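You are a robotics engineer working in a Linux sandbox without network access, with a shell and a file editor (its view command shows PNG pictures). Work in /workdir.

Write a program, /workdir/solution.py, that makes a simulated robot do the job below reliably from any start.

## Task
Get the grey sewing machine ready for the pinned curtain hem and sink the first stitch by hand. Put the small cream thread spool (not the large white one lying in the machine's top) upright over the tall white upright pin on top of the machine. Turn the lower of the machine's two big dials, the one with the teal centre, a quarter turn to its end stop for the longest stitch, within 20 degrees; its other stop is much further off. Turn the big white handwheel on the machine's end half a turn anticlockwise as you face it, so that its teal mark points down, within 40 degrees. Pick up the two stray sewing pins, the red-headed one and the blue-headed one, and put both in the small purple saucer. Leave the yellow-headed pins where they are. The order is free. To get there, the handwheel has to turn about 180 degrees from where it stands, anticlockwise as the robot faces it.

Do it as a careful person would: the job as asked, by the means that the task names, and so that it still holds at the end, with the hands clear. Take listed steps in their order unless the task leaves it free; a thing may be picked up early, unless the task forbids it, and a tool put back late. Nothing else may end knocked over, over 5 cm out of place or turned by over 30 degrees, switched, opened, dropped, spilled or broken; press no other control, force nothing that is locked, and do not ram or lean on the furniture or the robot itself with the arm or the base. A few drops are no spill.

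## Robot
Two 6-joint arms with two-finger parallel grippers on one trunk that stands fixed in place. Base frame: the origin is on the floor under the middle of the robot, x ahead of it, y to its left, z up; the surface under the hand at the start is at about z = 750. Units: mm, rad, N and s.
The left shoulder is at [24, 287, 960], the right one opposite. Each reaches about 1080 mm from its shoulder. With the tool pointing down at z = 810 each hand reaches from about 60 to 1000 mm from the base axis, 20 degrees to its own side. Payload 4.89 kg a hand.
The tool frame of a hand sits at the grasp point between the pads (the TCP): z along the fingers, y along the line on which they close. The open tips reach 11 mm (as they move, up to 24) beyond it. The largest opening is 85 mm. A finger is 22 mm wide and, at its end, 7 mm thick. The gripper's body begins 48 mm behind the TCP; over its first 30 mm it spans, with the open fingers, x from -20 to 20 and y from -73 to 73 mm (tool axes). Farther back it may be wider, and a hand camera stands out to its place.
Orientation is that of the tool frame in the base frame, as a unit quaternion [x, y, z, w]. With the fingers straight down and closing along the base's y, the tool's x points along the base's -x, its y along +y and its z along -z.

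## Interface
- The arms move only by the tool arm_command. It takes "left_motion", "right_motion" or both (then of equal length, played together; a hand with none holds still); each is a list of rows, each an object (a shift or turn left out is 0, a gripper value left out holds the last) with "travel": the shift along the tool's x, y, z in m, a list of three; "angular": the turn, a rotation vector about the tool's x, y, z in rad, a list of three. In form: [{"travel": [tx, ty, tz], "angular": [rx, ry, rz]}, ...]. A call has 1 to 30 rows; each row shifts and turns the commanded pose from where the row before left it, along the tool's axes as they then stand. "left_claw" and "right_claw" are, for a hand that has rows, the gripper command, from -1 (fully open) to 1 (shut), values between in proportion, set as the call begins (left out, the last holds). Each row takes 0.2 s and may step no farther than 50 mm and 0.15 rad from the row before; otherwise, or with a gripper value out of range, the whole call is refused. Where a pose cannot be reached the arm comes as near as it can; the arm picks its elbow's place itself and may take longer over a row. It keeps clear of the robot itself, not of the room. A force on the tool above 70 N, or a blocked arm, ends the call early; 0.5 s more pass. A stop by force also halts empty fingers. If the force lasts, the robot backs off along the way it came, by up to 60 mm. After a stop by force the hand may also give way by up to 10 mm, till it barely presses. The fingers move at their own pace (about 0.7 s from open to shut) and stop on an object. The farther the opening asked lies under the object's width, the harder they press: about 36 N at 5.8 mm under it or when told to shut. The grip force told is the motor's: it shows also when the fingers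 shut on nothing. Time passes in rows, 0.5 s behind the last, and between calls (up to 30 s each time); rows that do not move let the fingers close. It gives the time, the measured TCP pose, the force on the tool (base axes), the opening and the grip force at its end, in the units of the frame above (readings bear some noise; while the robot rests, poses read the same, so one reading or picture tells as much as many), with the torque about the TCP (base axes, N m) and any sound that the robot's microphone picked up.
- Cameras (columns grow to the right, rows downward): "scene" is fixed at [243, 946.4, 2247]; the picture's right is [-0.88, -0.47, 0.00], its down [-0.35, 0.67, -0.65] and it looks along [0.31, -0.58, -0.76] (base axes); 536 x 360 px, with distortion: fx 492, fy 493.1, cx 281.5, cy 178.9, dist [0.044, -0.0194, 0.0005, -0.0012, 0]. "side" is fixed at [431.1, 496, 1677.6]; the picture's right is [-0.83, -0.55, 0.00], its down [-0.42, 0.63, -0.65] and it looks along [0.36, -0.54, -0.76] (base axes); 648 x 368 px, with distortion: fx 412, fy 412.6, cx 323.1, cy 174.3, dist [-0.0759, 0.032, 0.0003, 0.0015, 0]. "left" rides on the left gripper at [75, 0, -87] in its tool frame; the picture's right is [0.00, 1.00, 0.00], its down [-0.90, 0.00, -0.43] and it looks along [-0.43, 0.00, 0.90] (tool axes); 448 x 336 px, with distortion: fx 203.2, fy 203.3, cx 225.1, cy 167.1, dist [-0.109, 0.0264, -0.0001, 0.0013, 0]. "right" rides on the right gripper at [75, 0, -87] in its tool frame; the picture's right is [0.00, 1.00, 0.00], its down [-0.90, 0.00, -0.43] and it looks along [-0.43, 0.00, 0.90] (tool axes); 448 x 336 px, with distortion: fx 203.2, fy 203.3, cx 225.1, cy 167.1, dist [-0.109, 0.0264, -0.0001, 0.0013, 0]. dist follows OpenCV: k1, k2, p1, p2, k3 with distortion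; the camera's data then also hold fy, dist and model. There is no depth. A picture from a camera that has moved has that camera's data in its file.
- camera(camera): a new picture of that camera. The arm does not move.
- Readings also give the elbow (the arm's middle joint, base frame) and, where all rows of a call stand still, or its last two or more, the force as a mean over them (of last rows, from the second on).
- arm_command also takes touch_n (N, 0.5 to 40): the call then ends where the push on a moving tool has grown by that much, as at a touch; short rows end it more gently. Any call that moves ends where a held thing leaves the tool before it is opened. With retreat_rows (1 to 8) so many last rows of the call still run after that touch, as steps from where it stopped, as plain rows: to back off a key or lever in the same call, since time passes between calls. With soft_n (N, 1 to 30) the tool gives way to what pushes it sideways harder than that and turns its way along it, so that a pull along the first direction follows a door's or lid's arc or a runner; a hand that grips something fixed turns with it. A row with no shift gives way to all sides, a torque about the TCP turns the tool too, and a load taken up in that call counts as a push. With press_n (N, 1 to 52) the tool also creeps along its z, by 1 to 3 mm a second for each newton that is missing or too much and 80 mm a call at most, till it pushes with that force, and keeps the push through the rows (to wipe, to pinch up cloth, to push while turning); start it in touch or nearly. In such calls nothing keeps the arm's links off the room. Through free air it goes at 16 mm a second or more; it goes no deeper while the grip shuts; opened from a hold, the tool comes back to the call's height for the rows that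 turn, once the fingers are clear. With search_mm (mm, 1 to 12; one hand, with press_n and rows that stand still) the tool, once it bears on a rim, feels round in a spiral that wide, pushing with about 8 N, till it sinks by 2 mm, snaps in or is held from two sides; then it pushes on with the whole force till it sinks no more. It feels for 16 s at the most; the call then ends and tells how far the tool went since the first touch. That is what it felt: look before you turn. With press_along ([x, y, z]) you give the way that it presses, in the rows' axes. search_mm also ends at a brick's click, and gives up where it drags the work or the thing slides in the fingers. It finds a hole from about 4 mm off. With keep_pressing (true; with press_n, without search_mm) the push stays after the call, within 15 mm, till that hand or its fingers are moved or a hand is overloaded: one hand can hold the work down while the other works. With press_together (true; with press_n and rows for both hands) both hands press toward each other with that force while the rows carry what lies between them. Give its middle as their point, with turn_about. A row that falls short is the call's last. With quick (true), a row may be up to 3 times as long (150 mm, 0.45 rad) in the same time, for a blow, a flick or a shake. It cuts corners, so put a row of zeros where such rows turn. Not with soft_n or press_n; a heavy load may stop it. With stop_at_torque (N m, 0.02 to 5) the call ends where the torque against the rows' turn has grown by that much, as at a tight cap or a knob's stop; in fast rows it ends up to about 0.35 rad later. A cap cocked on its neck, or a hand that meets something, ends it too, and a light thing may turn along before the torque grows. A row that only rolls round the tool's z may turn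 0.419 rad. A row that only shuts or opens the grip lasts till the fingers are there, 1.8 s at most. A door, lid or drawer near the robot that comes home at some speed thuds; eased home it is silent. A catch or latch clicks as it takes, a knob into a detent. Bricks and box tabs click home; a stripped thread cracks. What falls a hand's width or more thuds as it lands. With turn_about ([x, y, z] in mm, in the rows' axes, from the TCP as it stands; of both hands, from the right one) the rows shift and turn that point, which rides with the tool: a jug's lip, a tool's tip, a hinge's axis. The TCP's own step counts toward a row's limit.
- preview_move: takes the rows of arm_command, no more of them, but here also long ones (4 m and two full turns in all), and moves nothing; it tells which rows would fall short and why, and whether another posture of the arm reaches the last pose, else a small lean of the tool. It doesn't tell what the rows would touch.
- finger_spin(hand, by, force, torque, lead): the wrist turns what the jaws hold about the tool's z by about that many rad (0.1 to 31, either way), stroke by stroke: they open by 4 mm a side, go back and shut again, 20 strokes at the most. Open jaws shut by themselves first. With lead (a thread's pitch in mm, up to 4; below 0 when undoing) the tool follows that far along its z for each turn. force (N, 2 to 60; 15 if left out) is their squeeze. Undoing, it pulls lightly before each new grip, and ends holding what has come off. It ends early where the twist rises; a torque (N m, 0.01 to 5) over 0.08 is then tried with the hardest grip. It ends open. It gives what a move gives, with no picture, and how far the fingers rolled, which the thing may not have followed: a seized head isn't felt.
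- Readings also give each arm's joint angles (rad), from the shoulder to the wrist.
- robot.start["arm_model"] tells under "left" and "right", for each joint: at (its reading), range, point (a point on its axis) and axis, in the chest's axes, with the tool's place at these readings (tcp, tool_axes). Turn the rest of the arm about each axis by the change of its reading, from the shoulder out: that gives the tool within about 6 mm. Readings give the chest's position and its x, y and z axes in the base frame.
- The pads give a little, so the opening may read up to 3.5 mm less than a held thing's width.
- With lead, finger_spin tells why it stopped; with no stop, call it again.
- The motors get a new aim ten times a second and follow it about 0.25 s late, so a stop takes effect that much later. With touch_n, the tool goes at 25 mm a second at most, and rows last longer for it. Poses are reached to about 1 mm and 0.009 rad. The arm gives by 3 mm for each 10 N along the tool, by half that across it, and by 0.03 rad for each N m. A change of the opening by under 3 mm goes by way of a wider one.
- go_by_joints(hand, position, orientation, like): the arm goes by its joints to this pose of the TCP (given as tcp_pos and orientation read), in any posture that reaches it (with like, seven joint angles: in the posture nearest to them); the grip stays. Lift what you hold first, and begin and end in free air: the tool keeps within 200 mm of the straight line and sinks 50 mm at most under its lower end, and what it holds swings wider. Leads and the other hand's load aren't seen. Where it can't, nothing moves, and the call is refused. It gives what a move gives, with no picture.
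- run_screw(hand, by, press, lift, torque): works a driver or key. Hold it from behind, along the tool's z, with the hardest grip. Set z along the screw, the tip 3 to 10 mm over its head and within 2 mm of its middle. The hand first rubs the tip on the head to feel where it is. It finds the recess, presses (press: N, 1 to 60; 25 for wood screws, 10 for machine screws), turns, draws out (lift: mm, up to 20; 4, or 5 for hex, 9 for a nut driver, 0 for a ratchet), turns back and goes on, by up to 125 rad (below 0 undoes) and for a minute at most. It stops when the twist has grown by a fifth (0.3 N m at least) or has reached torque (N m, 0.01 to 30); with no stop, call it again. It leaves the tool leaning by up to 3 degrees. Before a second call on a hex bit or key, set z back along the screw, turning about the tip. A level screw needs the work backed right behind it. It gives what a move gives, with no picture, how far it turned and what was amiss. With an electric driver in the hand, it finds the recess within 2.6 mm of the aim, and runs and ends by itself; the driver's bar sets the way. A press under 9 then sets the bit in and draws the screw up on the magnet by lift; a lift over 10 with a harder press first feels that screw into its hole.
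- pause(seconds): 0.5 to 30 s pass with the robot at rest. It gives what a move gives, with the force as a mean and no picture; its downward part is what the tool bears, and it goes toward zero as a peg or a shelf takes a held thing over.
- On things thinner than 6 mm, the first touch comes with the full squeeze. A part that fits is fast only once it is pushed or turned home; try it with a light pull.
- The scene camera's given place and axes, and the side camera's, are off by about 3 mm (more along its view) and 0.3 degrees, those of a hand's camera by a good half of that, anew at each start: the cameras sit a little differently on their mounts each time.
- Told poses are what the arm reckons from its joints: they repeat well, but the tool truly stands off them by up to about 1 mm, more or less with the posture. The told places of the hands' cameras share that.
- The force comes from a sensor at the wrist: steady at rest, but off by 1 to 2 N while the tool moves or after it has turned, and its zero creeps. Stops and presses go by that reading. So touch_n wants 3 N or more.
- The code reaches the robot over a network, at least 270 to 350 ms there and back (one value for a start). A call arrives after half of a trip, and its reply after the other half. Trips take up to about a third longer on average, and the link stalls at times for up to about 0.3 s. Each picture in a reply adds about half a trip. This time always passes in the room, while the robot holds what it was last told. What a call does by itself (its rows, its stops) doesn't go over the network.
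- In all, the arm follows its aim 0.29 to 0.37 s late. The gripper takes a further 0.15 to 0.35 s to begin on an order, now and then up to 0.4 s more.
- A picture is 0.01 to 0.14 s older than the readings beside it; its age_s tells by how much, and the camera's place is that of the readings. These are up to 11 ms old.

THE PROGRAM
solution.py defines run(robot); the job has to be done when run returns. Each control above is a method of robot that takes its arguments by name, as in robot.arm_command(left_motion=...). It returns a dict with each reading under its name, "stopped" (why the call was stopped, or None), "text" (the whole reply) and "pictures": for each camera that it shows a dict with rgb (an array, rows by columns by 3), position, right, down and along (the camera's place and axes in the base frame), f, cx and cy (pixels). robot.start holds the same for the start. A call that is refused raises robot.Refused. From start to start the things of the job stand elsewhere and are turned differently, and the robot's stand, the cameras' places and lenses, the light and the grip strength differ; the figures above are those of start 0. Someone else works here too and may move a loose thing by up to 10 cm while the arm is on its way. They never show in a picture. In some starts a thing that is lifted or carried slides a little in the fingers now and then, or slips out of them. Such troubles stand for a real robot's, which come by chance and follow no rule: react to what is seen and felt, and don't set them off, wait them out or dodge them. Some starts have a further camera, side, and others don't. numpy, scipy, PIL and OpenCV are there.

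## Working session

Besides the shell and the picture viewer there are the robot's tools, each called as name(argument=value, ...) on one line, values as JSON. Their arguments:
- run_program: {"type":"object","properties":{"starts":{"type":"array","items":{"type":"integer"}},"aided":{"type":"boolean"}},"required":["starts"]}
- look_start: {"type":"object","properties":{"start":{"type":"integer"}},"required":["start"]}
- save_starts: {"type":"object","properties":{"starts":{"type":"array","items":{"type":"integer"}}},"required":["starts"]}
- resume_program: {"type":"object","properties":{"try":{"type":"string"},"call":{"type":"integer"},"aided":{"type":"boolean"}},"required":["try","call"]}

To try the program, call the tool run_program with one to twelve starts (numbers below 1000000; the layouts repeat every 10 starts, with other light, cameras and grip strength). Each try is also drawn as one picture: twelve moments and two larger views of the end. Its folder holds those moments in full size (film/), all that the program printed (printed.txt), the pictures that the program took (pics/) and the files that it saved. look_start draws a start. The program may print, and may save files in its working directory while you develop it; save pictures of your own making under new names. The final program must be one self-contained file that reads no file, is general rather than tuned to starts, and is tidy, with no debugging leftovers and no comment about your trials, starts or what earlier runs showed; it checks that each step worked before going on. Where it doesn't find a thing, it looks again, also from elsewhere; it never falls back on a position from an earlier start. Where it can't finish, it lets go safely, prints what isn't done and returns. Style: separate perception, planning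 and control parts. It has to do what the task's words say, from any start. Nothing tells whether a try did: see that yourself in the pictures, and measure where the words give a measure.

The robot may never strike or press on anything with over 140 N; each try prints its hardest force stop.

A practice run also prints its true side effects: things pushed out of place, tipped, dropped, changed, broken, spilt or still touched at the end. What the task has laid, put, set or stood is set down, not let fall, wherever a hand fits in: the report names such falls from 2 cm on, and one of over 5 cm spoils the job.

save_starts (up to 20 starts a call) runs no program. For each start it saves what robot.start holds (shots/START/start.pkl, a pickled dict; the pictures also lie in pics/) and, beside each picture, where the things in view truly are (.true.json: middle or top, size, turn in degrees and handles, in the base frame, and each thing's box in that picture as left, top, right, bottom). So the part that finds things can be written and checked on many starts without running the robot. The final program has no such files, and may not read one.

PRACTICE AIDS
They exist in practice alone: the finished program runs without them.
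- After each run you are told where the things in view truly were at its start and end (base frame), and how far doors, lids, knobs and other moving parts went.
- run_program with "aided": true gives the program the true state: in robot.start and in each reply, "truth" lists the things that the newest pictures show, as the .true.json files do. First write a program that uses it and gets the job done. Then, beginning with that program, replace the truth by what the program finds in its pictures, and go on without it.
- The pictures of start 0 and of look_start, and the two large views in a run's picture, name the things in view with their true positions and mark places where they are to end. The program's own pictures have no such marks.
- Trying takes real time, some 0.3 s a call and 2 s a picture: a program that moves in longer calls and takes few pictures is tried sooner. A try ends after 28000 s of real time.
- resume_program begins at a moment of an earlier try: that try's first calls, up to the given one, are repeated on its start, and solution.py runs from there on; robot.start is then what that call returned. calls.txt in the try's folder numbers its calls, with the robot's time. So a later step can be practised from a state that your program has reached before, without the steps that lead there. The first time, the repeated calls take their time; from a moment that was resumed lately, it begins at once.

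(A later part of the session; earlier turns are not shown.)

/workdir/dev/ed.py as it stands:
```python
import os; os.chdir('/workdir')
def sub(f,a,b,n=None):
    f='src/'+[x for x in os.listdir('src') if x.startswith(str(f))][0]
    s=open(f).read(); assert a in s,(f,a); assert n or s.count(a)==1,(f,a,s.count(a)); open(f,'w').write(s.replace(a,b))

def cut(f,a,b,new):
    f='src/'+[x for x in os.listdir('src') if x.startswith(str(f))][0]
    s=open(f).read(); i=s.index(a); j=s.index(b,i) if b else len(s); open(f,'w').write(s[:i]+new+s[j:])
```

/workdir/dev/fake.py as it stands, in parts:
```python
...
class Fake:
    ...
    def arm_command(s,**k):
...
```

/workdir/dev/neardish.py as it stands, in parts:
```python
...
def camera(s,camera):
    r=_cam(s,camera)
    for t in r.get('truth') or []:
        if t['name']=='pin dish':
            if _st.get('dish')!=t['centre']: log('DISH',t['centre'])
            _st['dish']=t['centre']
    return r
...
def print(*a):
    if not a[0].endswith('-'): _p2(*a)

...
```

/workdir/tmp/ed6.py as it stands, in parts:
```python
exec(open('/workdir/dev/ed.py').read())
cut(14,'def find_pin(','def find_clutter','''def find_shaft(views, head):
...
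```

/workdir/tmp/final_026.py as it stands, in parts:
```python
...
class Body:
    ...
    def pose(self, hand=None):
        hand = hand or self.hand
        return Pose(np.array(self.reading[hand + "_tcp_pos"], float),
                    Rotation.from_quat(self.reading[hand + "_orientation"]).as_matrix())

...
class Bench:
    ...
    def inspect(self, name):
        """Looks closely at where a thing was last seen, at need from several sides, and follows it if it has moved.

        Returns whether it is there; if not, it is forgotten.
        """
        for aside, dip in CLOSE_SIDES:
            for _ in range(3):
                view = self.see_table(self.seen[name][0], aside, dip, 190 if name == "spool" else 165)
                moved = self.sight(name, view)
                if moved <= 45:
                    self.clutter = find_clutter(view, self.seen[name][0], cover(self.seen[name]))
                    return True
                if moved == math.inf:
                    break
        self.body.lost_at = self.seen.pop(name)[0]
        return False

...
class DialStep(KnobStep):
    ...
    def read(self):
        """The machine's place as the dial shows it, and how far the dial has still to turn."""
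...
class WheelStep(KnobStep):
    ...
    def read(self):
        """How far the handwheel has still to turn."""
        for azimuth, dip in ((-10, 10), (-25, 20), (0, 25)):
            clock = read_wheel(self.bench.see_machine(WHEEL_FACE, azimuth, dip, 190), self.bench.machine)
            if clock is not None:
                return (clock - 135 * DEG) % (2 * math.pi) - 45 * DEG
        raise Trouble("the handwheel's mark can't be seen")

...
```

```bash
cd /workdir && cat mk.sh; ls dev src; grep -n "def press_down" -A14 src/30_ctl.py; grep -n "def feel" -A14 src/30_ctl.py; cat runs/027_start151/printed.txt | cut -c1-200 | head -60
```

```text
#!/bin/bash
# ./mk.sh            final program;  ./mk.sh spy [extra]   with the logger
cd /workdir; python3 - "$@" <<'P'
import sys,glob,re
s='\n\n\n'.join(open(f).read().strip('\n') for f in sorted(glob.glob('src/*.py')))+'\n'
for a in sys.argv[1:]: s+=open(f'dev/{a}.py').read()
open('solution.py','w').write(s)
P
python3 -m py_compile solution.py; wc -l solution.py; date
dev:
base.py
cam.py
dbg.py
drop.py
ds.py
e1.py
e2.py
e3.py
e4.py
e5.py
e6.py
e7.py
e8.py
ed.py
fake.py
lib.py
mos.py
neardish.py
only.py
pindrop.py
resume.py
shaft.py
spy.py
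tour.py

src:
00_head.py
10_view.py
12_find.py
13_read.py
14_things.py
20_kin.py
25_plan.py
30_ctl.py
40_job.py
89:    def press_down(self, force, **options):
90-        pose = self.pose()
91-        self.follow([pose] * 3, press_n=force, press_along=(pose.R.T @ -Z).tolist(), **options)
92-
93-    def grip(self, width):
94-        """Opens or shuts the fingers. Returns the opening that they come to."""
95-        self.follow([self.pose()], width)
96-        return self.width()
97-
98-    def let_go(self, width, away):
99-        self.held = None
100-        self.grip(width)
101-        self.line(away)
102-
103-    def set_down(self):
85:    def feel(self, goal, force, speed=25.0):
86-        """Moves straight toward goal. Returns whether a touch of that force ended the move."""
87-        return bool(self.follow(between(self.pose(), goal, 0.2 * speed, 0.1), touch_n=force))
88-
89-    def press_down(self, force, **options):
90-        pose = self.pose()
91-        self.follow([pose] * 3, press_n=force, press_along=(pose.R.T @ -Z).tolist(), **options)
92-
93-    def grip(self, width):
94-        """Opens or shuts the fingers. Returns the opening that they come to."""
95-        self.follow([self.pose()], width)
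96-        return self.width()
97-
98-    def let_go(self, width, away):
99-        self.held = None
Done: the spool on its pin
Not done: the stitch length dial at its stop, since skipped in practice
Not done: the handwheel's mark pointing down, since skipped in practice
Not done: both stray pins in the saucer, since skipped in practice
```

```bash
cd /workdir && cat > solution.py <<'E'
import numpy as np
from scipy.spatial.transform import Rotation as Rot
def show(tag, r):
    print(tag, r['stopped'] if 'stopped' in r else None, {k: r[k] for k in r if k.startswith('right_') and k[6:] in ('tcp_pos','orientation','force','width')}, {k: r[k] for k in r if k.startswith('left_') and k[5:] in ('tcp_pos','width')})
    for t in r.get('truth', []) or []:
        if 'spool' in str(t.get('name')) or 'pin' == str(t.get('name'))[-3:]:
            print('   ', str(t)[:260])
def run(robot):
    r = robot.start
    show('start', r)
    hand = 'right' if r['right_width'] < 60 else 'left'
    show('cam', robot.camera(camera=hand))
    R = Rot.from_quat(r[hand + '_orientation']).as_matrix()
    rows = [{"travel": [0, 0, 0], "angular": [0, 0, 0]}] * 3
    along = (R.T @ np.array([0, 0, -1.])).tolist()
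    r = robot.arm_command(**{hand + '_motion': rows}, press_n=6, press_along=along, soft_n=2)
    show('soft', r)
    r = robot.arm_command(**{hand + '_motion': rows}, press_n=6, press_along=along, search_mm=5)
    show('search', r); print(r['text'][:500])
    show('cam', robot.camera(camera=hand))
E
```

```text
(no output)
```

resume_program(try="026_start151", call=22, aided=true)

```text
start 151: the program ran to its end; ended at 78 s after 4 calls; force stops 0; side effects: spool cream is still touched; picture: runs/028_start151/film.png
truly, at the start (base frame, mm): thread spool middle [681.0, 14.0, 778.0], turned 91.0 degrees; upright spool pin top [722.0, -382.0, 1038.0], turned 170.0 degrees; stitch length dial middle [773.0, -291.0, 883.0], turned to 150.0 degrees (shut 0.0, open 240.0); handwheel middle [678.0, -339.0, 976.0], turned to 0.0 degrees (shut 0.0, open 360.0); small saucer middle [598.0, 104.0, 757.0], turned 163.0 degrees; winder spindle middle [729.0, -333.0, 1043.0], turned to -0.0 degrees (shut 0.0, open 360.0); monitor middle [485.0, -530.0, 962.0], turned 90.0 degrees
truly, at the end (base frame, mm): thread spool middle [721.0, -382.0, 1066.0], turned -8.0 degrees; upright spool pin top [722.0, -382.0, 1038.0], turned 170.0 degrees; stitch length dial middle [773.0, -291.0, 883.0], turned to 150.0 degrees (shut 0.0, open 240.0); handwheel middle [678.0, -339.0, 976.0], turned to -0.0 degrees (shut 0.0, open 360.0); small saucer middle [598.0, 104.0, 757.0], turned 163.0 degrees; winder spindle middle [729.0, -333.0, 1043.0], turned to 0.0 degrees (shut 0.0, open 360.0); bobbin winder middle [729.0, -333.0, 1034.0], slid to 0.0 (shut 0.0, open 7.0); stitch width wheel middle [771.0, -336.0, 1022.0], turned to 50.0 degrees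 (shut 0.0, open 100.0); large thread spool middle [812.0, -401.0, 1037.0], turned -100.0 degrees; stitch dial middle [765.0, -289.0, 978.0], turned to 0.0 degrees (shut 0.0, open 180.0); needle position wheel middle [880.0, -356.0, 1022.0], turned to 50.0 degrees (shut 0.0, open 100.0); speed slider middle [892.0, -319.0, 962.0], slid to 22.0 (shut 0.0, open 44.0); thread tension wheel middle [937.0, -366.0, 1022.0], turned to 50.0 degrees (shut 0.0, open 100.0); sewing machine middle [869.0, -358.0, 922.0], turned 170.0 degrees; reverse lever middle [966.0, -327.0, 982.0], slid to -0.0 (shut 0.0, open 13.0); monitor middle [485.0, -530.0, 962.0], turned 90.0 degrees
truly, parts that move: stitch length dial turns from 0 (shut) to 240 (open) degrees: 150 at the start, 150 to 150 on the way, 150 at the end; handwheel turns from 0 (shut) to 360 (open) degrees: 0 at the start, 0 to 0 on the way, -0 at the end; winder spindle turns from 0 (shut) to 360 (open) degrees: -0 at the start, -0 to -0 on the way, 0 at the end; stitch dial turns from 0 (shut) to 180 (open) degrees: 0 at the start, 0 to 0 on the way, 0 at the end; stitch width wheel turns from 0 (shut) to 100 (open) degrees: 50 at the start, 50 to 50 on the way, 50 at the end; needle position wheel turns from 0 (shut) to 100 (open) degrees: 50 at the start, 50 to 50 on the way, 50 at the end; thread tension wheel turns from 0 (shut) to 100 (open) degrees: 50 at the start, 50 to 50 on the way, 50 at the end; accessory flap turns from 0 (shut) to 88 (open) degrees: -0 at the start, -0 to -0 on the way, -0 at the end
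0], 'yaw': -10.0, 'tilt': 2, 'foot_top_z': [1086.0, 1143.0]}
    {'name': 'upright spool pin', 'top': [722.0, -382.0, 1038.0], 'size': [30.0, 30.0], 'yaw': 170.0}
    {'name': 'large thread spool', 'centre': [812.0, -401.0, 1037.0], 'size': [38.0, 38.0, 62.0], 'yaw': -100.0, 'tilt': 91, 'foot_top_z': [1017.0, 1057.0]}
soft None {'right_tcp_pos': [720.6, -376.4, 1118.5], 'right_orientation': [0.585, 0.763, -0.168, 0.216], 'right_force': [1.3, -2.6, 0.6], 'right_width': 28.9} {'left_tcp_pos': [309.7, 297.9, 1310.7], 'left_width': 85.2}
    {'name': 'thread spool', 'centre': [722.0, -381.0, 1108.0], 'size': [29.0, 29.0, 56.0], 'yaw': -10.0, 'tilt': 2, 'foot_top_z': [1079.0, 1136.0]}
    {'name': 'upright spool pin', 'top': [722.0, -382.0, 1038.0], 'size': [30.0, 30.0], 'yaw': 170.0}
    {'name': 'large thread spool', 'centre': [812.0, -401.0, 1037.0], 'size': [38.0, 38.0, 62.0], 'yaw': -100.0, 'tilt': 91, 'foot_top_z': [1017.0, 1057.0]}
search None {'right_tcp_pos': [720.1, -377.8, 1076.5], 'right_orientation': [0.577, 0.774, -0.155, 0.207], 'right_force': [9.0, 0.8, -0.3], 'right_width': 28.9} {'left_tcp_pos': [310.0, 297.9, 1310.6], 'left_width': 85.2}
    {'name': 'thread spool', 'centre': [721.0, -382.0, 1066.0], 'size': [29.0, 29.0, 56.0], 'yaw': -8.0, 'tilt': 0, 'foot_top_z': [1038.0, 1094.0]}
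    {'name': 'upright spool pin', 'top': [722.0, -382.0, 1038.0], 'size': [30.0, 30.0], 'yaw': 170.0}
    {'name': 'large thread spool', 'centre': [812.0, -401.0, 1037.0], 'size': [38.0, 38.0, 62.0], 'yaw': -100.0, 'tilt': 91, 'foot_top_z': [1017.0, 1057.0]}
clock: 77.5
left_tcp_pos: [310.0, 297.9, 1310.6]
left_orientation: [-0.024, 1.0, -0.002, 0.001]
left_force: [-0.6, 0.2, -0.9]
left_mean force: [-0.95, 1.02, -0.3]
left_torque: [-0.02, -0.09, 0.03]
left_width: 85.2
left_gripper_force: 0.2
left_joint angles: [-0.052, -0.457, 0.0, 1.459, 1.004, 1.567, -0.003]
left_elbow: [-126.9, 402.9, 1341.0]
right_tcp_pos: [720.1, -377.8, 1076.5]
right_orientation: [0.577, 0.774, -0.155, 0.207]
right_force: [9.0, 0.8, -0.3]
right_mean force: [0.35, -2.13, 2.96]

cam None {} {}
    {'name': 'thread spool', 'centre': [721.0, -382.0, 1066.0], 'size': [29.0, 29.0, 56.0], 'yaw': -8.0, 'tilt': 0, 'foot_top_z': [1038.0, 1094.0]}
    {'name': 'upright spool pin', 'top': [722.0, -382.0, 1038.0], 'size': [30.0, 30.0], 'yaw': 170.0}
    {'name': 'large thread spool', 'centre': [812.0, -401.0, 1037.0], 'size': [38.0, 38.0, 62.0], 'yaw': -100.0, 'tilt': 91, 'foot_top_z': [1017.0, 1057.0]}
```

```bash
cd /workdir && head -4 runs/028_start151/printed.txt | cut -c1-250; python3 - <<'E'
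exec(open('/workdir/dev/ed.py').read())
sub(40,'''            for _ in range(3):
                if 4 < body.pose().p[2] - down.p[2] <= 48:''','''            for _ in range(9):
                if 4 < body.pose().p[2] - down.p[2] <= 48:''')
E
./mk.sh; diff solution.py tmp/final_026.py; cp solution.py tmp/final_029.py
```

```text
start stopped in row 6 (right hand): the force on the tool changed by as much as was asked; the commanded pose now lies on the row's line, as far along as the tool got {'right_tcp_pos': [720.7, -376.0, 1124.9], 'right_orientation': [0.585, 0.764, -0.
    {'name': 'thread spool', 'centre': [722.0, -381.0, 1114.0], 'size': [29.0, 29.0, 56.0], 'yaw': -10.0, 'tilt': 2, 'foot_top_z': [1086.0, 1143.0]}
    {'name': 'upright spool pin', 'top': [722.0, -382.0, 1038.0], 'size': [30.0, 30.0], 'yaw': 170.0}
    {'name': 'large thread spool', 'centre': [812.0, -401.0, 1037.0], 'size': [38.0, 38.0, 62.0], 'yaw': -100.0, 'tilt': 91, 'foot_top_z': [1017.0, 1057.0]}
1747 solution.py
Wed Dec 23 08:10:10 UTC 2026
1534c1534
<             for _ in range(9):
---
>             for _ in range(3):
```

run_program(starts=[151,158,159,160,161,162,163,164,165,166,167,168])

```text
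start 151: the program ran to its end; ended at 220 s after 100 calls; force stops 0; side effects: none; picture: runs/029_start151/film.png
truly, at the start (base frame, mm): thread spool middle [681.0, 14.0, 778.0], turned 91.0 degrees; upright spool pin top [722.0, -382.0, 1038.0], turned 170.0 degrees; stitch length dial middle [773.0, -291.0, 883.0], turned to 150.0 degrees (shut 0.0, open 240.0); handwheel middle [678.0, -339.0, 976.0], turned to 0.0 degrees (shut 0.0, open 360.0); small saucer middle [598.0, 104.0, 757.0], turned 163.0 degrees; winder spindle middle [729.0, -333.0, 1043.0], turned to -0.0 degrees (shut 0.0, open 360.0); monitor middle [485.0, -530.0, 962.0], turned 90.0 degrees
truly, at the end (base frame, mm): thread spool middle [722.0, -381.0, 1066.0], turned -16.0 degrees; upright spool pin top [722.0, -382.0, 1038.0], turned 170.0 degrees; stitch length dial middle [773.0, -291.0, 883.0], turned to 239.0 degrees (shut 0.0, open 240.0); handwheel middle [678.0, -339.0, 976.0], turned to 188.1 degrees (shut 0.0, open 360.0); loose pin middle [603.0, 108.0, 755.0], turned 167.0 degrees; small saucer middle [598.0, 104.0, 757.0], turned 163.0 degrees; loose pin middle [602.0, 100.0, 755.0], turned 165.0 degrees; monitor middle [485.0, -530.0, 962.0], turned 90.0 degrees
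truly, parts that move: stitch length dial turns from 0 (shut) to 240 (open) degrees: 150 at the start, 150 to 239.2 on the way, 239 at the end; handwheel turns from 0 (shut) to 360 (open) degrees: 0 at the start, 0 to 188.1 on the way, 188.1 at the end; winder spindle turns from 0 (shut) to 360 (open) degrees: -0 at the start, -0 to -0 on the way, -0 at the end; stitch dial turns from 0 (shut) to 180 (open) degrees: 0 at the start, 0 to 0 on the way, 0 at the end; stitch width wheel turns from 0 (shut) to 100 (open) degrees: 50 at the start, 50 to 50 on the way, 50 at the end; needle position wheel turns from 0 (shut) to 100 (open) degrees: 50 at the start, 50 to 50 on the way, 50 at the end; thread tension wheel turns from 0 (shut) to 100 (open) degrees: 50 at the start, 50 to 50 on the way, 50 at the end; remote button one slides from 0 (shut) to 2 (open) mm: -0 at the start, -0 to -0 on the way, -0 at the end
Done: the spool on its pin
Done: the stitch length dial at its stop
Done: the handwheel's mark pointing down
Done: both stray pins in the saucer

start 158: the program ran to its end; ended at 425 s after 176 calls; force stops 0; side effects: none; picture: runs/029_start158/film.png
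truly, at the start (base frame, mm): thread spool middle [831.0, -44.0, 778.0], turned -77.0 degrees; upright spool pin top [772.0, -332.0, 1038.0], turned 170.0 degrees; stitch length dial middle [823.0, -241.0, 883.0], turned to 150.0 degrees (shut 0.0, open 240.0); handwheel middle [728.0, -289.0, 976.0], turned to 0.0 degrees (shut 0.0, open 360.0); small saucer middle [745.0, 46.0, 757.0], turned -84.0 degrees
truly, at the end (base frame, mm): thread spool middle [772.0, -332.0, 1066.0], turned 173.0 degrees; upright spool pin top [772.0, -332.0, 1038.0], turned 170.0 degrees; stitch length dial middle [823.0, -241.0, 883.0], turned to 239.8 degrees (shut 0.0, open 240.0); handwheel middle [728.0, -289.0, 976.0], turned to 185.5 degrees (shut 0.0, open 360.0); loose pin middle [680.0, 20.0, 755.0], turned 165.0 degrees; small saucer middle [677.0, 25.0, 757.0], turned -94.0 degrees; loose pin middle [684.0, 28.0, 755.0], turned 164.0 degrees; monitor middle [535.0, -480.0, 962.0], turned 90.0 degrees
truly, parts that move: stitch length dial turns from 0 (shut) to 240 (open) degrees: 150 at the start, 149.7 to 239.8 on the way, 239.8 at the end; handwheel turns from 0 (shut) to 360 (open) degrees: 0 at the start, 0 to 185.5 on the way, 185.5 at the end; winder spindle turns from 0 (shut) to 360 (open) degrees: -0 at the start, -0 to -0 on the way, 0 at the end; stitch dial turns from 0 (shut) to 180 (open) degrees: 0 at the start, 0 to 0 on the way, 0 at the end; stitch width wheel turns from 0 (shut) to 100 (open) degrees: 50 at the start, 50 to 50 on the way, 50 at the end; power switch turns from -14 (shut) to 14 (open) degrees: 14 at the start, 14 to 14 on the way, 14 at the end; needle position wheel turns from 0 (shut) to 100 (open) degrees: 50 at the start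, 50 to 50 on the way, 50 at the end; remote button one slides from 0 (shut) to 2 (open) mm: -0 at the start, -0 to -0 on the way, -0 at the end
Working on the spool on its pin: it slipped from the fingers
Working on the spool on its pin: it slipped from the fingers
Working on both stray pins in the saucer: it slipped from the fingers
Done: the spool on its pin
Done: the stitch length dial at its stop
Done: the handwheel's mark pointing down
Done: both stray pins in the saucer

start 159: the program ran to its end; ended at 290 s after 128 calls; force stops 0; side effects: none; picture: runs/029_start159/film.png
truly, at the start (base frame, mm): thread spool middle [716.0, 179.0, 778.0], turned 138.0 degrees; upright spool pin top [822.0, -332.0, 1038.0], turned 170.0 degrees; stitch length dial middle [873.0, -241.0, 883.0], turned to 150.0 degrees (shut 0.0, open 240.0); handwheel middle [778.0, -289.0, 976.0], turned to 0.0 degrees (shut 0.0, open 360.0); small saucer middle [921.0, 132.0, 757.0], turned -158.0 degrees
truly, at the end (base frame, mm): thread spool middle [822.0, -333.0, 1066.0], turned -146.0 degrees; upright spool pin top [822.0, -332.0, 1038.0], turned 170.0 degrees; stitch length dial middle [873.0, -241.0, 883.0], turned to 240.0 degrees (shut 0.0, open 240.0); handwheel middle [778.0, -289.0, 976.0], turned to 186.3 degrees (shut 0.0, open 360.0); loose pin middle [924.0, 126.0, 755.0], turned 164.0 degrees; small saucer middle [921.0, 132.0, 757.0], turned -158.0 degrees; loose pin middle [928.0, 136.0, 755.0], turned 165.0 degrees
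truly, parts that move: stitch length dial turns from 0 (shut) to 240 (open) degrees: 150 at the start, 150 to 240 on the way, 240 at the end; handwheel turns from 0 (shut) to 360 (open) degrees: 0 at the start, 0 to 186.3 on the way, 186.3 at the end; stitch dial turns from 0 (shut) to 180 (open) degrees: 0 at the start, 0 to 0 on the way, 0 at the end; stitch width wheel turns from 0 (shut) to 100 (open) degrees: 50 at the start, 50 to 50 on the way, 50 at the end; needle position wheel turns from 0 (shut) to 100 (open) degrees: 50 at the start, 50 to 50 on the way, 50 at the end; thread tension wheel turns from 0 (shut) to 100 (open) degrees: 50 at the start, 50 to 50 on the way, 50 at the end; reverse lever slides from 0 (shut) to 13 (open) mm: -0 at the start, -0 to -0 on the way, -0 at the end; winder spindle turns from 0 (shut) to 360 (open) degrees: -0 at the start, -0 to -0 on the way, 0 at the end
Working on the spool on its pin: it slipped from the fingers
Done: the spool on its pin
Done: the stitch length dial at its stop
Done: the handwheel's mark pointing down
Done: both stray pins in the saucer

start 160: the program ran to its end; ended at 283 s after 132 calls; force stops 0; side effects: none; picture: runs/029_start160/film.png
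truly, at the start (base frame, mm): thread spool middle [826.0, 1.0, 778.0], turned 138.0 degrees; upright spool pin top [822.0, -282.0, 1038.0], turned 170.0 degrees; stitch length dial middle [873.0, -191.0, 883.0], turned to 150.0 degrees (shut 0.0, open 240.0); handwheel middle [778.0, -239.0, 976.0], turned to 0.0 degrees (shut 0.0, open 360.0); small saucer middle [727.0, 45.0, 757.0], turned 98.0 degrees; monitor middle [585.0, -430.0, 962.0], turned 90.0 degrees; monitor power button middle [415.0, -395.0, 888.0], slid to -0.0 (shut 0.0, open 2.0)
truly, at the end (base frame, mm): thread spool middle [1040.0, -97.0, 780.0], turned 90.0 degrees; upright spool pin top [822.0, -282.0, 1038.0], turned 170.0 degrees; stitch length dial middle [873.0, -191.0, 883.0], turned to 239.6 degrees (shut 0.0, open 240.0); handwheel middle [778.0, -239.0, 976.0], turned to 185.4 degrees (shut 0.0, open 360.0); loose pin middle [732.0, 41.0, 755.0], turned 166.0 degrees; small saucer middle [727.0, 45.0, 757.0], turned 98.0 degrees; loose pin middle [732.0, 48.0, 755.0], turned 165.0 degrees; monitor middle [585.0, -430.0, 962.0], turned 90.0 degrees; monitor power button middle [415.0, -395.0, 888.0], slid to -0.0 (shut 0.0, open 2.0)
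truly, parts that move: stitch length dial turns from 0 (shut) to 240 (open) degrees: 150 at the start, 150 to 239.8 on the way, 239.6 at the end; handwheel turns from 0 (shut) to 360 (open) degrees: 0 at the start, 0 to 185.4 on the way, 185.4 at the end; monitor power button slides from 0 (shut) to 2 (open) mm: -0 at the start, -0 to -0 on the way, -0 at the end; winder spindle turns from 0 (shut) to 360 (open) degrees: -0 at the start, -0 to -0 on the way, 0 at the end; stitch dial turns from 0 (shut) to 180 (open) degrees: 0 at the start, 0 to 0 on the way, -0 at the end; stitch width wheel turns from 0 (shut) to 100 (open) degrees: 50 at the start, 50 to 50 on the way, 50 at the end; needle position wheel turns from 0 (shut) to 100 (open) degrees: 50 at the start, 50 to 50 on the way, 50 at the end; thread tension wheel turns from 0 (shut) to 100 (open) degrees: 50 at the start, 50 to 50 on the way, 50 at the end
Working on the spool on its pin: it slipped from the fingers
Working on the spool on its pin: the spool is out of reach
Working on the spool on its pin: the spool is out of reach
Working on the spool on its pin: the spool is out of reach
Working on the spool on its pin: the spool is out of reach
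Working on the spool on its pin: the spool is out of reach
Working on the spool on its pin: the spool is out of reach
Working on the spool on its pin: the spool is out of reach
Working on both stray pins in the saucer: it slipped from the fingers
Not done: the spool on its pin, since the spool is out of reach
Done: the stitch length dial at its stop
Done: the handwheel's mark pointing down
Done: both stray pins in the saucer

start 161: the program ran to its end; ended at 222 s after 99 calls; force stops 0; side effects: none; picture: runs/029_start161/film.png
truly, at the start (base frame, mm): thread spool middle [681.0, 14.0, 778.0], turned 91.0 degrees; upright spool pin top [722.0, -382.0, 1038.0], turned 170.0 degrees; stitch length dial middle [773.0, -291.0, 883.0], turned to 150.0 degrees (shut 0.0, open 240.0); handwheel middle [678.0, -339.0, 976.0], turned to 0.0 degrees (shut 0.0, open 360.0); small saucer middle [598.0, 104.0, 757.0], turned 163.0 degrees; winder spindle middle [728.0, -334.0, 1043.0], turned to -0.0 degrees (shut 0.0, open 360.0); monitor middle [485.0, -530.0, 962.0], turned 90.0 degrees; stitch width wheel middle [771.0, -336.0, 1022.0], turned to 50.0 degrees (shut 0.0, open 100.0); stitch dial middle [765.0, -290.0, 978.0], turned to 0.0 degrees (shut 0.0, open 180.0); large thread spool middle [812.0, -402.0, 1037.0], turned -100.0 degrees; monitor power button middle [315.0, -495.0, 888.0], slid to -0.0 (shut 0.0, open 2.0)
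truly, at the end (base frame, mm): thread spool middle [722.0, -383.0, 1066.0], turned -10.0 degrees; upright spool pin top [722.0, -382.0, 1038.0], turned 170.0 degrees; stitch length dial middle [773.0, -291.0, 883.0], turned to 238.0 degrees (shut 0.0, open 240.0); handwheel middle [678.0, -339.0, 976.0], turned to 183.9 degrees (shut 0.0, open 360.0); loose pin middle [605.0, 107.0, 755.0], turned 166.0 degrees; small saucer middle [598.0, 104.0, 757.0], turned 163.0 degrees; loose pin middle [602.0, 99.0, 755.0], turned 164.0 degrees; monitor middle [485.0, -530.0, 962.0], turned 90.0 degrees
truly, parts that move: stitch length dial turns from 0 (shut) to 240 (open) degrees: 150 at the start, 149.9 to 238.4 on the way, 238 at the end; handwheel turns from 0 (shut) to 360 (open) degrees: 0 at the start, 0 to 183.9 on the way, 183.9 at the end; winder spindle turns from 0 (shut) to 360 (open) degrees: -0 at the start, -0 to -0 on the way, -0 at the end; stitch width wheel turns from 0 (shut) to 100 (open) degrees: 50 at the start, 50 to 50 on the way, 50 at the end; stitch dial turns from 0 (shut) to 180 (open) degrees: 0 at the start, 0 to 0 on the way, 0 at the end; monitor power button slides from 0 (shut) to 2 (open) mm: -0 at the start, -0 to -0 on the way, -0 at the end; needle position wheel turns from 0 (shut) to 100 (open) degrees: 50 at the start, 50 to 50 on the way, 50 at the end; thread tension wheel turns from 0 (shut) to 100 (open) degrees: 50 at the start, 50 to 50 on the way, 50 at the end
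Done: the spool on its pin
Done: the stitch length dial at its stop
Done: the handwheel's mark pointing down
Done: both stray pins in the saucer

start 162: the program ran to its end; ended at 211 s after 95 calls; force stops 0; side effects: none; picture: runs/029_start162/film.png
truly, at the start (base frame, mm): thread spool middle [851.0, 134.0, 778.0], turned -130.0 degrees; upright spool pin top [772.0, -332.0, 1038.0], turned 170.0 degrees; stitch length dial middle [823.0, -241.0, 883.0], turned to 150.0 degrees (shut 0.0, open 240.0); handwheel middle [728.0, -289.0, 976.0], turned to 0.0 degrees (shut 0.0, open 360.0); small saucer middle [942.0, 225.0, 757.0], turned 69.0 degrees; monitor middle [535.0, -480.0, 962.0], turned 90.0 degrees; winder spindle middle [779.0, -283.0, 1043.0], turned to -0.0 degrees (shut 0.0, open 360.0)
truly, at the end (base frame, mm): thread spool middle [772.0, -333.0, 1066.0], turned 141.0 degrees; upright spool pin top [772.0, -332.0, 1038.0], turned 170.0 degrees; stitch length dial middle [823.0, -241.0, 883.0], turned to 239.8 degrees (shut 0.0, open 240.0); handwheel middle [728.0, -289.0, 976.0], turned to 186.6 degrees (shut 0.0, open 360.0); loose pin middle [947.0, 230.0, 755.0], turned 180.0 degrees; small saucer middle [942.0, 225.0, 757.0], turned 69.0 degrees; loose pin middle [948.0, 222.0, 755.0], turned 180.0 degrees; monitor middle [535.0, -480.0, 962.0], turned 90.0 degrees
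truly, parts that move: stitch length dial turns from 0 (shut) to 240 (open) degrees: 150 at the start, 150 to 239.8 on the way, 239.8 at the end; handwheel turns from 0 (shut) to 360 (open) degrees: 0 at the start, 0 to 186.6 on the way, 186.6 at the end; winder spindle turns from 0 (shut) to 360 (open) degrees: -0 at the start, -0 to -0 on the way, -0 at the end; stitch dial turns from 0 (shut) to 180 (open) degrees: 0 at the start, 0 to 0 on the way, 0 at the end; stitch width wheel turns from 0 (shut) to 100 (open) degrees: 50 at the start, 50 to 50 on the way, 50 at the end; needle position wheel turns from 0 (shut) to 100 (open) degrees: 50 at the start, 50 to 50 on the way, 50 at the end; thread tension wheel turns from 0 (shut) to 100 (open) degrees: 50 at the start, 50 to 50 on the way, 50 at the end; remote button one slides from 0 (shut) to 2 (open) mm: -0 at the start, -0 to -0 on the way, -0 at the end
Done: the spool on its pin
Done: the stitch length dial at its stop
Done: the handwheel's mark pointing down
Done: both stray pins in the saucer

start 163: the program ran to its end; ended at 202 s after 93 calls; force stops 0; side effects: none; picture: runs/029_start163/film.png
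truly, at the start (base frame, mm): thread spool middle [850.0, -10.0, 778.0], turned -89.0 degrees; upright spool pin top [822.0, -282.0, 1038.0], turned 170.0 degrees; stitch length dial middle [873.0, -191.0, 883.0], turned to 150.0 degrees (shut 0.0, open 240.0); handwheel middle [778.0, -239.0, 976.0], turned to 0.0 degrees (shut 0.0, open 360.0); small saucer middle [771.0, 67.0, 757.0], turned -150.0 degrees; monitor middle [585.0, -430.0, 962.0], turned 90.0 degrees; monitor power button middle [415.0, -395.0, 888.0], slid to -0.0 (shut 0.0, open 2.0)
truly, at the end (base frame, mm): thread spool middle [822.0, -282.0, 1066.0], turned -128.0 degrees; upright spool pin top [822.0, -282.0, 1038.0], turned 170.0 degrees; stitch length dial middle [873.0, -191.0, 883.0], turned to 239.9 degrees (shut 0.0, open 240.0); handwheel middle [778.0, -239.0, 976.0], turned to 187.4 degrees (shut 0.0, open 360.0); loose pin middle [752.0, 144.0, 755.0], turned 167.0 degrees; small saucer middle [748.0, 148.0, 757.0], turned -152.0 degrees; loose pin middle [754.0, 152.0, 755.0], turned 165.0 degrees; monitor middle [585.0, -430.0, 962.0], turned 90.0 degrees
truly, parts that move: stitch length dial turns from 0 (shut) to 240 (open) degrees: 150 at the start, 150 to 240 on the way, 239.9 at the end; handwheel turns from 0 (shut) to 360 (open) degrees: 0 at the start, 0 to 187.4 on the way, 187.4 at the end; monitor power button slides from 0 (shut) to 2 (open) mm: -0 at the start, -0 to -0 on the way, -0 at the end; winder spindle turns from 0 (shut) to 360 (open) degrees: -0 at the start, -0 to -0 on the way, 0 at the end; stitch dial turns from 0 (shut) to 180 (open) degrees: 0 at the start, 0 to 0 on the way, 0 at the end; stitch width wheel turns from 0 (shut) to 100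 (open) degrees: 50 at the start, 50 to 50 on the way, 50 at the end; needle position wheel turns from 0 (shut) to 100 (open) degrees: 50 at the start, 50 to 50 on the way, 50 at the end; thread tension wheel turns from 0 (shut) to 100 (open) degrees: 50 at the start, 50 to 50 on the way, 50 at the end
Done: the spool on its pin
Done: the stitch length dial at its stop
Done: the handwheel's mark pointing down
Done: both stray pins in the saucer

start 164: the program ran to its end; ended at 210 s after 96 calls; force stops 0; side effects: none; picture: runs/029_start164/film.png
truly, at the start (base frame, mm): thread spool middle [900.0, 200.0, 778.0], turned 48.0 degrees; upright spool pin top [822.0, -282.0, 1038.0], turned 170.0 degrees; stitch length dial middle [873.0, -191.0, 883.0], turned to 150.0 degrees (shut 0.0, open 240.0); handwheel middle [778.0, -239.0, 976.0], turned to 0.0 degrees (shut 0.0, open 360.0); small saucer middle [742.0, 144.0, 757.0], turned -125.0 degrees
truly, at the end (base frame, mm): thread spool middle [822.0, -282.0, 1066.0], turned -56.0 degrees; upright spool pin top [822.0, -282.0, 1038.0], turned 170.0 degrees; stitch length dial middle [873.0, -191.0, 883.0], turned to 240.0 degrees (shut 0.0, open 240.0); handwheel middle [778.0, -239.0, 976.0], turned to 187.0 degrees (shut 0.0, open 360.0); loose pin middle [746.0, 139.0, 755.0], turned 162.0 degrees; small saucer middle [742.0, 144.0, 757.0], turned -125.0 degrees; loose pin middle [748.0, 147.0, 755.0], turned 164.0 degrees; monitor middle [585.0, -430.0, 962.0], turned 90.0 degrees
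truly, parts that move: stitch length dial turns from 0 (shut) to 240 (open) degrees: 150 at the start, 150 to 240 on the way, 240 at the end; handwheel turns from 0 (shut) to 360 (open) degrees: 0 at the start, 0 to 187 on the way, 187 at the end; monitor power button slides from 0 (shut) to 2 (open) mm: -0 at the start, -0 to -0 on the way, -0 at the end; winder spindle turns from 0 (shut) to 360 (open) degrees: -0 at the start, -0 to -0 on the way, 0 at the end; stitch dial turns from 0 (shut) to 180 (open) degrees: 0 at the start, 0 to 0 on the way, 0 at the end; stitch width wheel turns from 0 (shut) to 100 (open) degrees: 50 at the start, 50 to 50 on the way, 50 at the end; power switch turns from -14 (shut) to 14 (open) degrees: 14 at the start, 14 to 14 on the way, 14 at the end; needle position wheel turns from 0 (shut) to 100 (open) degrees: 50 at the start, 50 to 50 on the way, 50 at the end
Done: the spool on its pin
Done: the stitch length dial at its stop
Done: the handwheel's mark pointing down
Done: both stray pins in the saucer

start 165: the program ran to its end; ended at 260 s after 115 calls; force stops 0; side effects: none; picture: runs/029_start165/film.png
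truly, at the start (base frame, mm): thread spool middle [876.0, 120.0, 778.0], turned 111.0 degrees; upright spool pin top [822.0, -282.0, 1038.0], turned 170.0 degrees; stitch length dial middle [873.0, -191.0, 883.0], turned to 150.0 degrees (shut 0.0, open 240.0); handwheel middle [778.0, -239.0, 976.0], turned to 0.0 degrees (shut 0.0, open 360.0); small saucer middle [704.0, -24.0, 757.0], turned 172.0 degrees
truly, at the end (base frame, mm): thread spool middle [822.0, -283.0, 1066.0], turned 21.0 degrees; upright spool pin top [822.0, -282.0, 1038.0], turned 170.0 degrees; stitch length dial middle [873.0, -191.0, 883.0], turned to 239.6 degrees (shut 0.0, open 240.0); handwheel middle [778.0, -239.0, 976.0], turned to 189.0 degrees (shut 0.0, open 360.0); loose pin middle [701.0, -17.0, 755.0], turned -30.0 degrees; small saucer middle [704.0, -24.0, 757.0], turned 172.0 degrees; loose pin middle [707.0, -31.0, 755.0], turned 150.0 degrees; monitor middle [585.0, -430.0, 962.0], turned 90.0 degrees; monitor power button middle [415.0, -395.0, 888.0], slid to -0.0 (shut 0.0, open 2.0)
truly, parts that move: stitch length dial turns from 0 (shut) to 240 (open) degrees: 150 at the start, 150 to 239.7 on the way, 239.6 at the end; handwheel turns from 0 (shut) to 360 (open) degrees: 0 at the start, 0 to 189 on the way, 189 at the end; monitor power button slides from 0 (shut) to 2 (open) mm: -0 at the start, -0 to -0 on the way, -0 at the end; winder spindle turns from 0 (shut) to 360 (open) degrees: -0 at the start, -0 to -0 on the way, 0 at the end; stitch dial turns from 0 (shut) to 180 (open) degrees: 0 at the start, 0 to 0 on the way, -0 at the end; stitch width wheel turns from 0 (shut) to 100 (open) degrees: 50 at the start, 50 to 50 on the way, 50 at the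 end; needle position wheel turns from 0 (shut) to 100 (open) degrees: 50 at the start, 50 to 50 on the way, 50 at the end; thread tension wheel turns from 0 (shut) to 100 (open) degrees: 50 at the start, 50 to 50 on the way, 50 at the end
Working on both stray pins in the saucer: the fingers missed the red pin
Done: the spool on its pin
Done: the stitch length dial at its stop
Done: the handwheel's mark pointing down
Done: both stray pins in the saucer

start 166: the program ran to its end; ended at 215 s after 92 calls; force stops 0; side effects: none; picture: runs/029_start166/film.png
truly, at the start (base frame, mm): thread spool middle [799.0, 120.0, 778.0], turned 153.0 degrees; upright spool pin top [822.0, -282.0, 1038.0], turned 170.0 degrees; stitch length dial middle [873.0, -191.0, 883.0], turned to 150.0 degrees (shut 0.0, open 240.0); handwheel middle [778.0, -239.0, 976.0], turned to 0.0 degrees (shut 0.0, open 360.0); small saucer middle [710.0, -33.0, 757.0], turned 14.0 degrees; monitor middle [585.0, -430.0, 962.0], turned 90.0 degrees; monitor power button middle [415.0, -395.0, 888.0], slid to -0.0 (shut 0.0, open 2.0)
truly, at the end (base frame, mm): thread spool middle [822.0, -282.0, 1066.0], turned 48.0 degrees; upright spool pin top [822.0, -282.0, 1038.0], turned 170.0 degrees; stitch length dial middle [873.0, -191.0, 883.0], turned to 238.4 degrees (shut 0.0, open 240.0); handwheel middle [778.0, -239.0, 976.0], turned to 182.5 degrees (shut 0.0, open 360.0); loose pin middle [712.0, -38.0, 755.0], turned 151.0 degrees; small saucer middle [710.0, -33.0, 757.0], turned 14.0 degrees; loose pin middle [716.0, -31.0, 755.0], turned 151.0 degrees; monitor middle [585.0, -430.0, 962.0], turned 90.0 degrees; monitor power button middle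 [415.0, -395.0, 888.0], slid to -0.0 (shut 0.0, open 2.0)
truly, parts that move: stitch length dial turns from 0 (shut) to 240 (open) degrees: 150 at the start, 150 to 238.6 on the way, 238.4 at the end; handwheel turns from 0 (shut) to 360 (open) degrees: 0 at the start, 0 to 182.5 on the way, 182.5 at the end; monitor power button slides from 0 (shut) to 2 (open) mm: -0 at the start, -0 to -0 on the way, -0 at the end; stitch dial turns from 0 (shut) to 180 (open) degrees: 0 at the start, 0 to 0 on the way, 0 at the end; stitch width wheel turns from 0 (shut) to 100 (open) degrees: 50 at the start, 50 to 50 on the way, 50 at the end; needle position wheel turns from 0 (shut) to 100 (open) degrees: 50 at the start, 50 to 50 on the way, 50 at the end; thread tension wheel turns from 0 (shut) to 100 (open) degrees: 50 at the start, 50 to 50 on the way, 50 at the end; reverse lever slides from 0 (shut) to 13 (open) mm: -0 at the start, -0 to -0 on the way, -0 at the end
Done: the spool on its pin
Done: the stitch length dial at its stop
Done: the handwheel's mark pointing down
Done: both stray pins in the saucer

start 167: the program ran to its end; ended at 225 s after 102 calls; force stops 0; side effects: none; picture: runs/029_start167/film.png
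truly, at the start (base frame, mm): thread spool middle [859.0, 66.0, 778.0], turned -145.0 degrees; upright spool pin top [872.0, -282.0, 1038.0], turned 170.0 degrees; stitch length dial middle [923.0, -191.0, 883.0], turned to 150.0 degrees (shut 0.0, open 240.0); handwheel middle [828.0, -239.0, 976.0], turned to 0.0 degrees (shut 0.0, open 360.0); small saucer middle [948.0, 118.0, 757.0], turned 62.0 degrees; monitor middle [635.0, -430.0, 962.0], turned 90.0 degrees; monitor power button middle [465.0, -395.0, 888.0], slid to -0.0 (shut 0.0, open 2.0); winder spindle middle [878.0, -234.0, 1043.0], turned to -0.0 degrees (shut 0.0, open 360.0)
truly, at the end (base frame, mm): thread spool middle [872.0, -283.0, 1066.0], turned 125.0 degrees; upright spool pin top [872.0, -282.0, 1038.0], turned 170.0 degrees; stitch length dial middle [923.0, -191.0, 883.0], turned to 240.0 degrees (shut 0.0, open 240.0); handwheel middle [828.0, -239.0, 976.0], turned to 183.9 degrees (shut 0.0, open 360.0); loose pin middle [951.0, 113.0, 755.0], turned 165.0 degrees; small saucer middle [948.0, 118.0, 757.0], turned 62.0 degrees; loose pin middle [953.0, 122.0, 755.0], turned 167.0 degrees
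truly, parts that move: stitch length dial turns from 0 (shut) to 240 (open) degrees: 150 at the start, 150 to 240 on the way, 240 at the end; handwheel turns from 0 (shut) to 360 (open) degrees: 0 at the start, 0 to 183.9 on the way, 183.9 at the end; monitor power button slides from 0 (shut) to 2 (open) mm: -0 at the start, -0 to -0 on the way, -0 at the end; winder spindle turns from 0 (shut) to 360 (open) degrees: -0 at the start, -0 to -0 on the way, -0 at the end; stitch dial turns from 0 (shut) to 180 (open) degrees: 0 at the start, 0 to 0 on the way, 0 at the end; stitch width wheel turns from 0 (shut) to 100 (open) degrees: 50 at the start, 50 to 50 on the way, 50 at the end; needle position wheel turns from 0 (shut) to 100 (open) degrees: 50 at the start, 50 to 50 on the way, 50 at the end; thread tension wheel turns from 0 (shut) to 100 (open) degrees: 50 at the start, 50 to 50 on the way, 50 at the end
Done: the spool on its pin
Done: the stitch length dial at its stop
Done: the handwheel's mark pointing down
Done: both stray pins in the saucer

start 168: the program ran to its end; ended at 256 s after 119 calls; force stops 0; side effects: none; picture: runs/029_start168/film.png
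truly, at the start (base frame, mm): thread spool middle [831.0, -44.0, 778.0], turned -77.0 degrees; upright spool pin top [772.0, -332.0, 1038.0], turned 170.0 degrees; stitch length dial middle [823.0, -241.0, 883.0], turned to 150.0 degrees (shut 0.0, open 240.0); handwheel middle [728.0, -289.0, 976.0], turned to 0.0 degrees (shut 0.0, open 360.0); small saucer middle [745.0, 46.0, 757.0], turned -84.0 degrees; monitor middle [535.0, -480.0, 962.0], turned 90.0 degrees
truly, at the end (base frame, mm): thread spool middle [772.0, -332.0, 1066.0], turned -123.0 degrees; upright spool pin top [772.0, -332.0, 1038.0], turned 170.0 degrees; stitch length dial middle [823.0, -241.0, 883.0], turned to 239.7 degrees (shut 0.0, open 240.0); handwheel middle [728.0, -289.0, 976.0], turned to 188.0 degrees (shut 0.0, open 360.0); loose pin middle [751.0, 50.0, 755.0], turned 165.0 degrees; small saucer middle [745.0, 46.0, 757.0], turned -84.0 degrees; loose pin middle [749.0, 41.0, 755.0], turned 165.0 degrees; monitor middle [535.0, -480.0, 962.0], turned 90.0 degrees
truly, parts that move: stitch length dial turns from 0 (shut) to 240 (open) degrees: 150 at the start, 150 to 239.9 on the way, 239.7 at the end; handwheel turns from 0 (shut) to 360 (open) degrees: 0 at the start, 0 to 188 on the way, 188 at the end; winder spindle turns from 0 (shut) to 360 (open) degrees: -0 at the start, -0 to -0 on the way, 0 at the end; stitch dial turns from 0 (shut) to 180 (open) degrees: 0 at the start, 0 to 0 on the way, 0 at the end; stitch width wheel turns from 0 (shut) to 100 (open) degrees: 50 at the start, 50 to 50 on the way, 50 at the end; needle position wheel turns from 0 (shut) to 100 (open) degrees: 50 at the start, 50 to 50 on the way, 50 at the end; thread tension wheel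 turns from 0 (shut) to 100 (open) degrees: 50 at the start, 50 to 50 on the way, 50 at the end; remote button one slides from 0 (shut) to 2 (open) mm: -0 at the start, -0 to -0 on the way, -0 at the end
Working on both stray pins in the saucer: it slipped from the fingers
Done: the spool on its pin
Done: the stitch length dial at its stop
Done: the handwheel's mark pointing down
Done: both stray pins in the saucer
```

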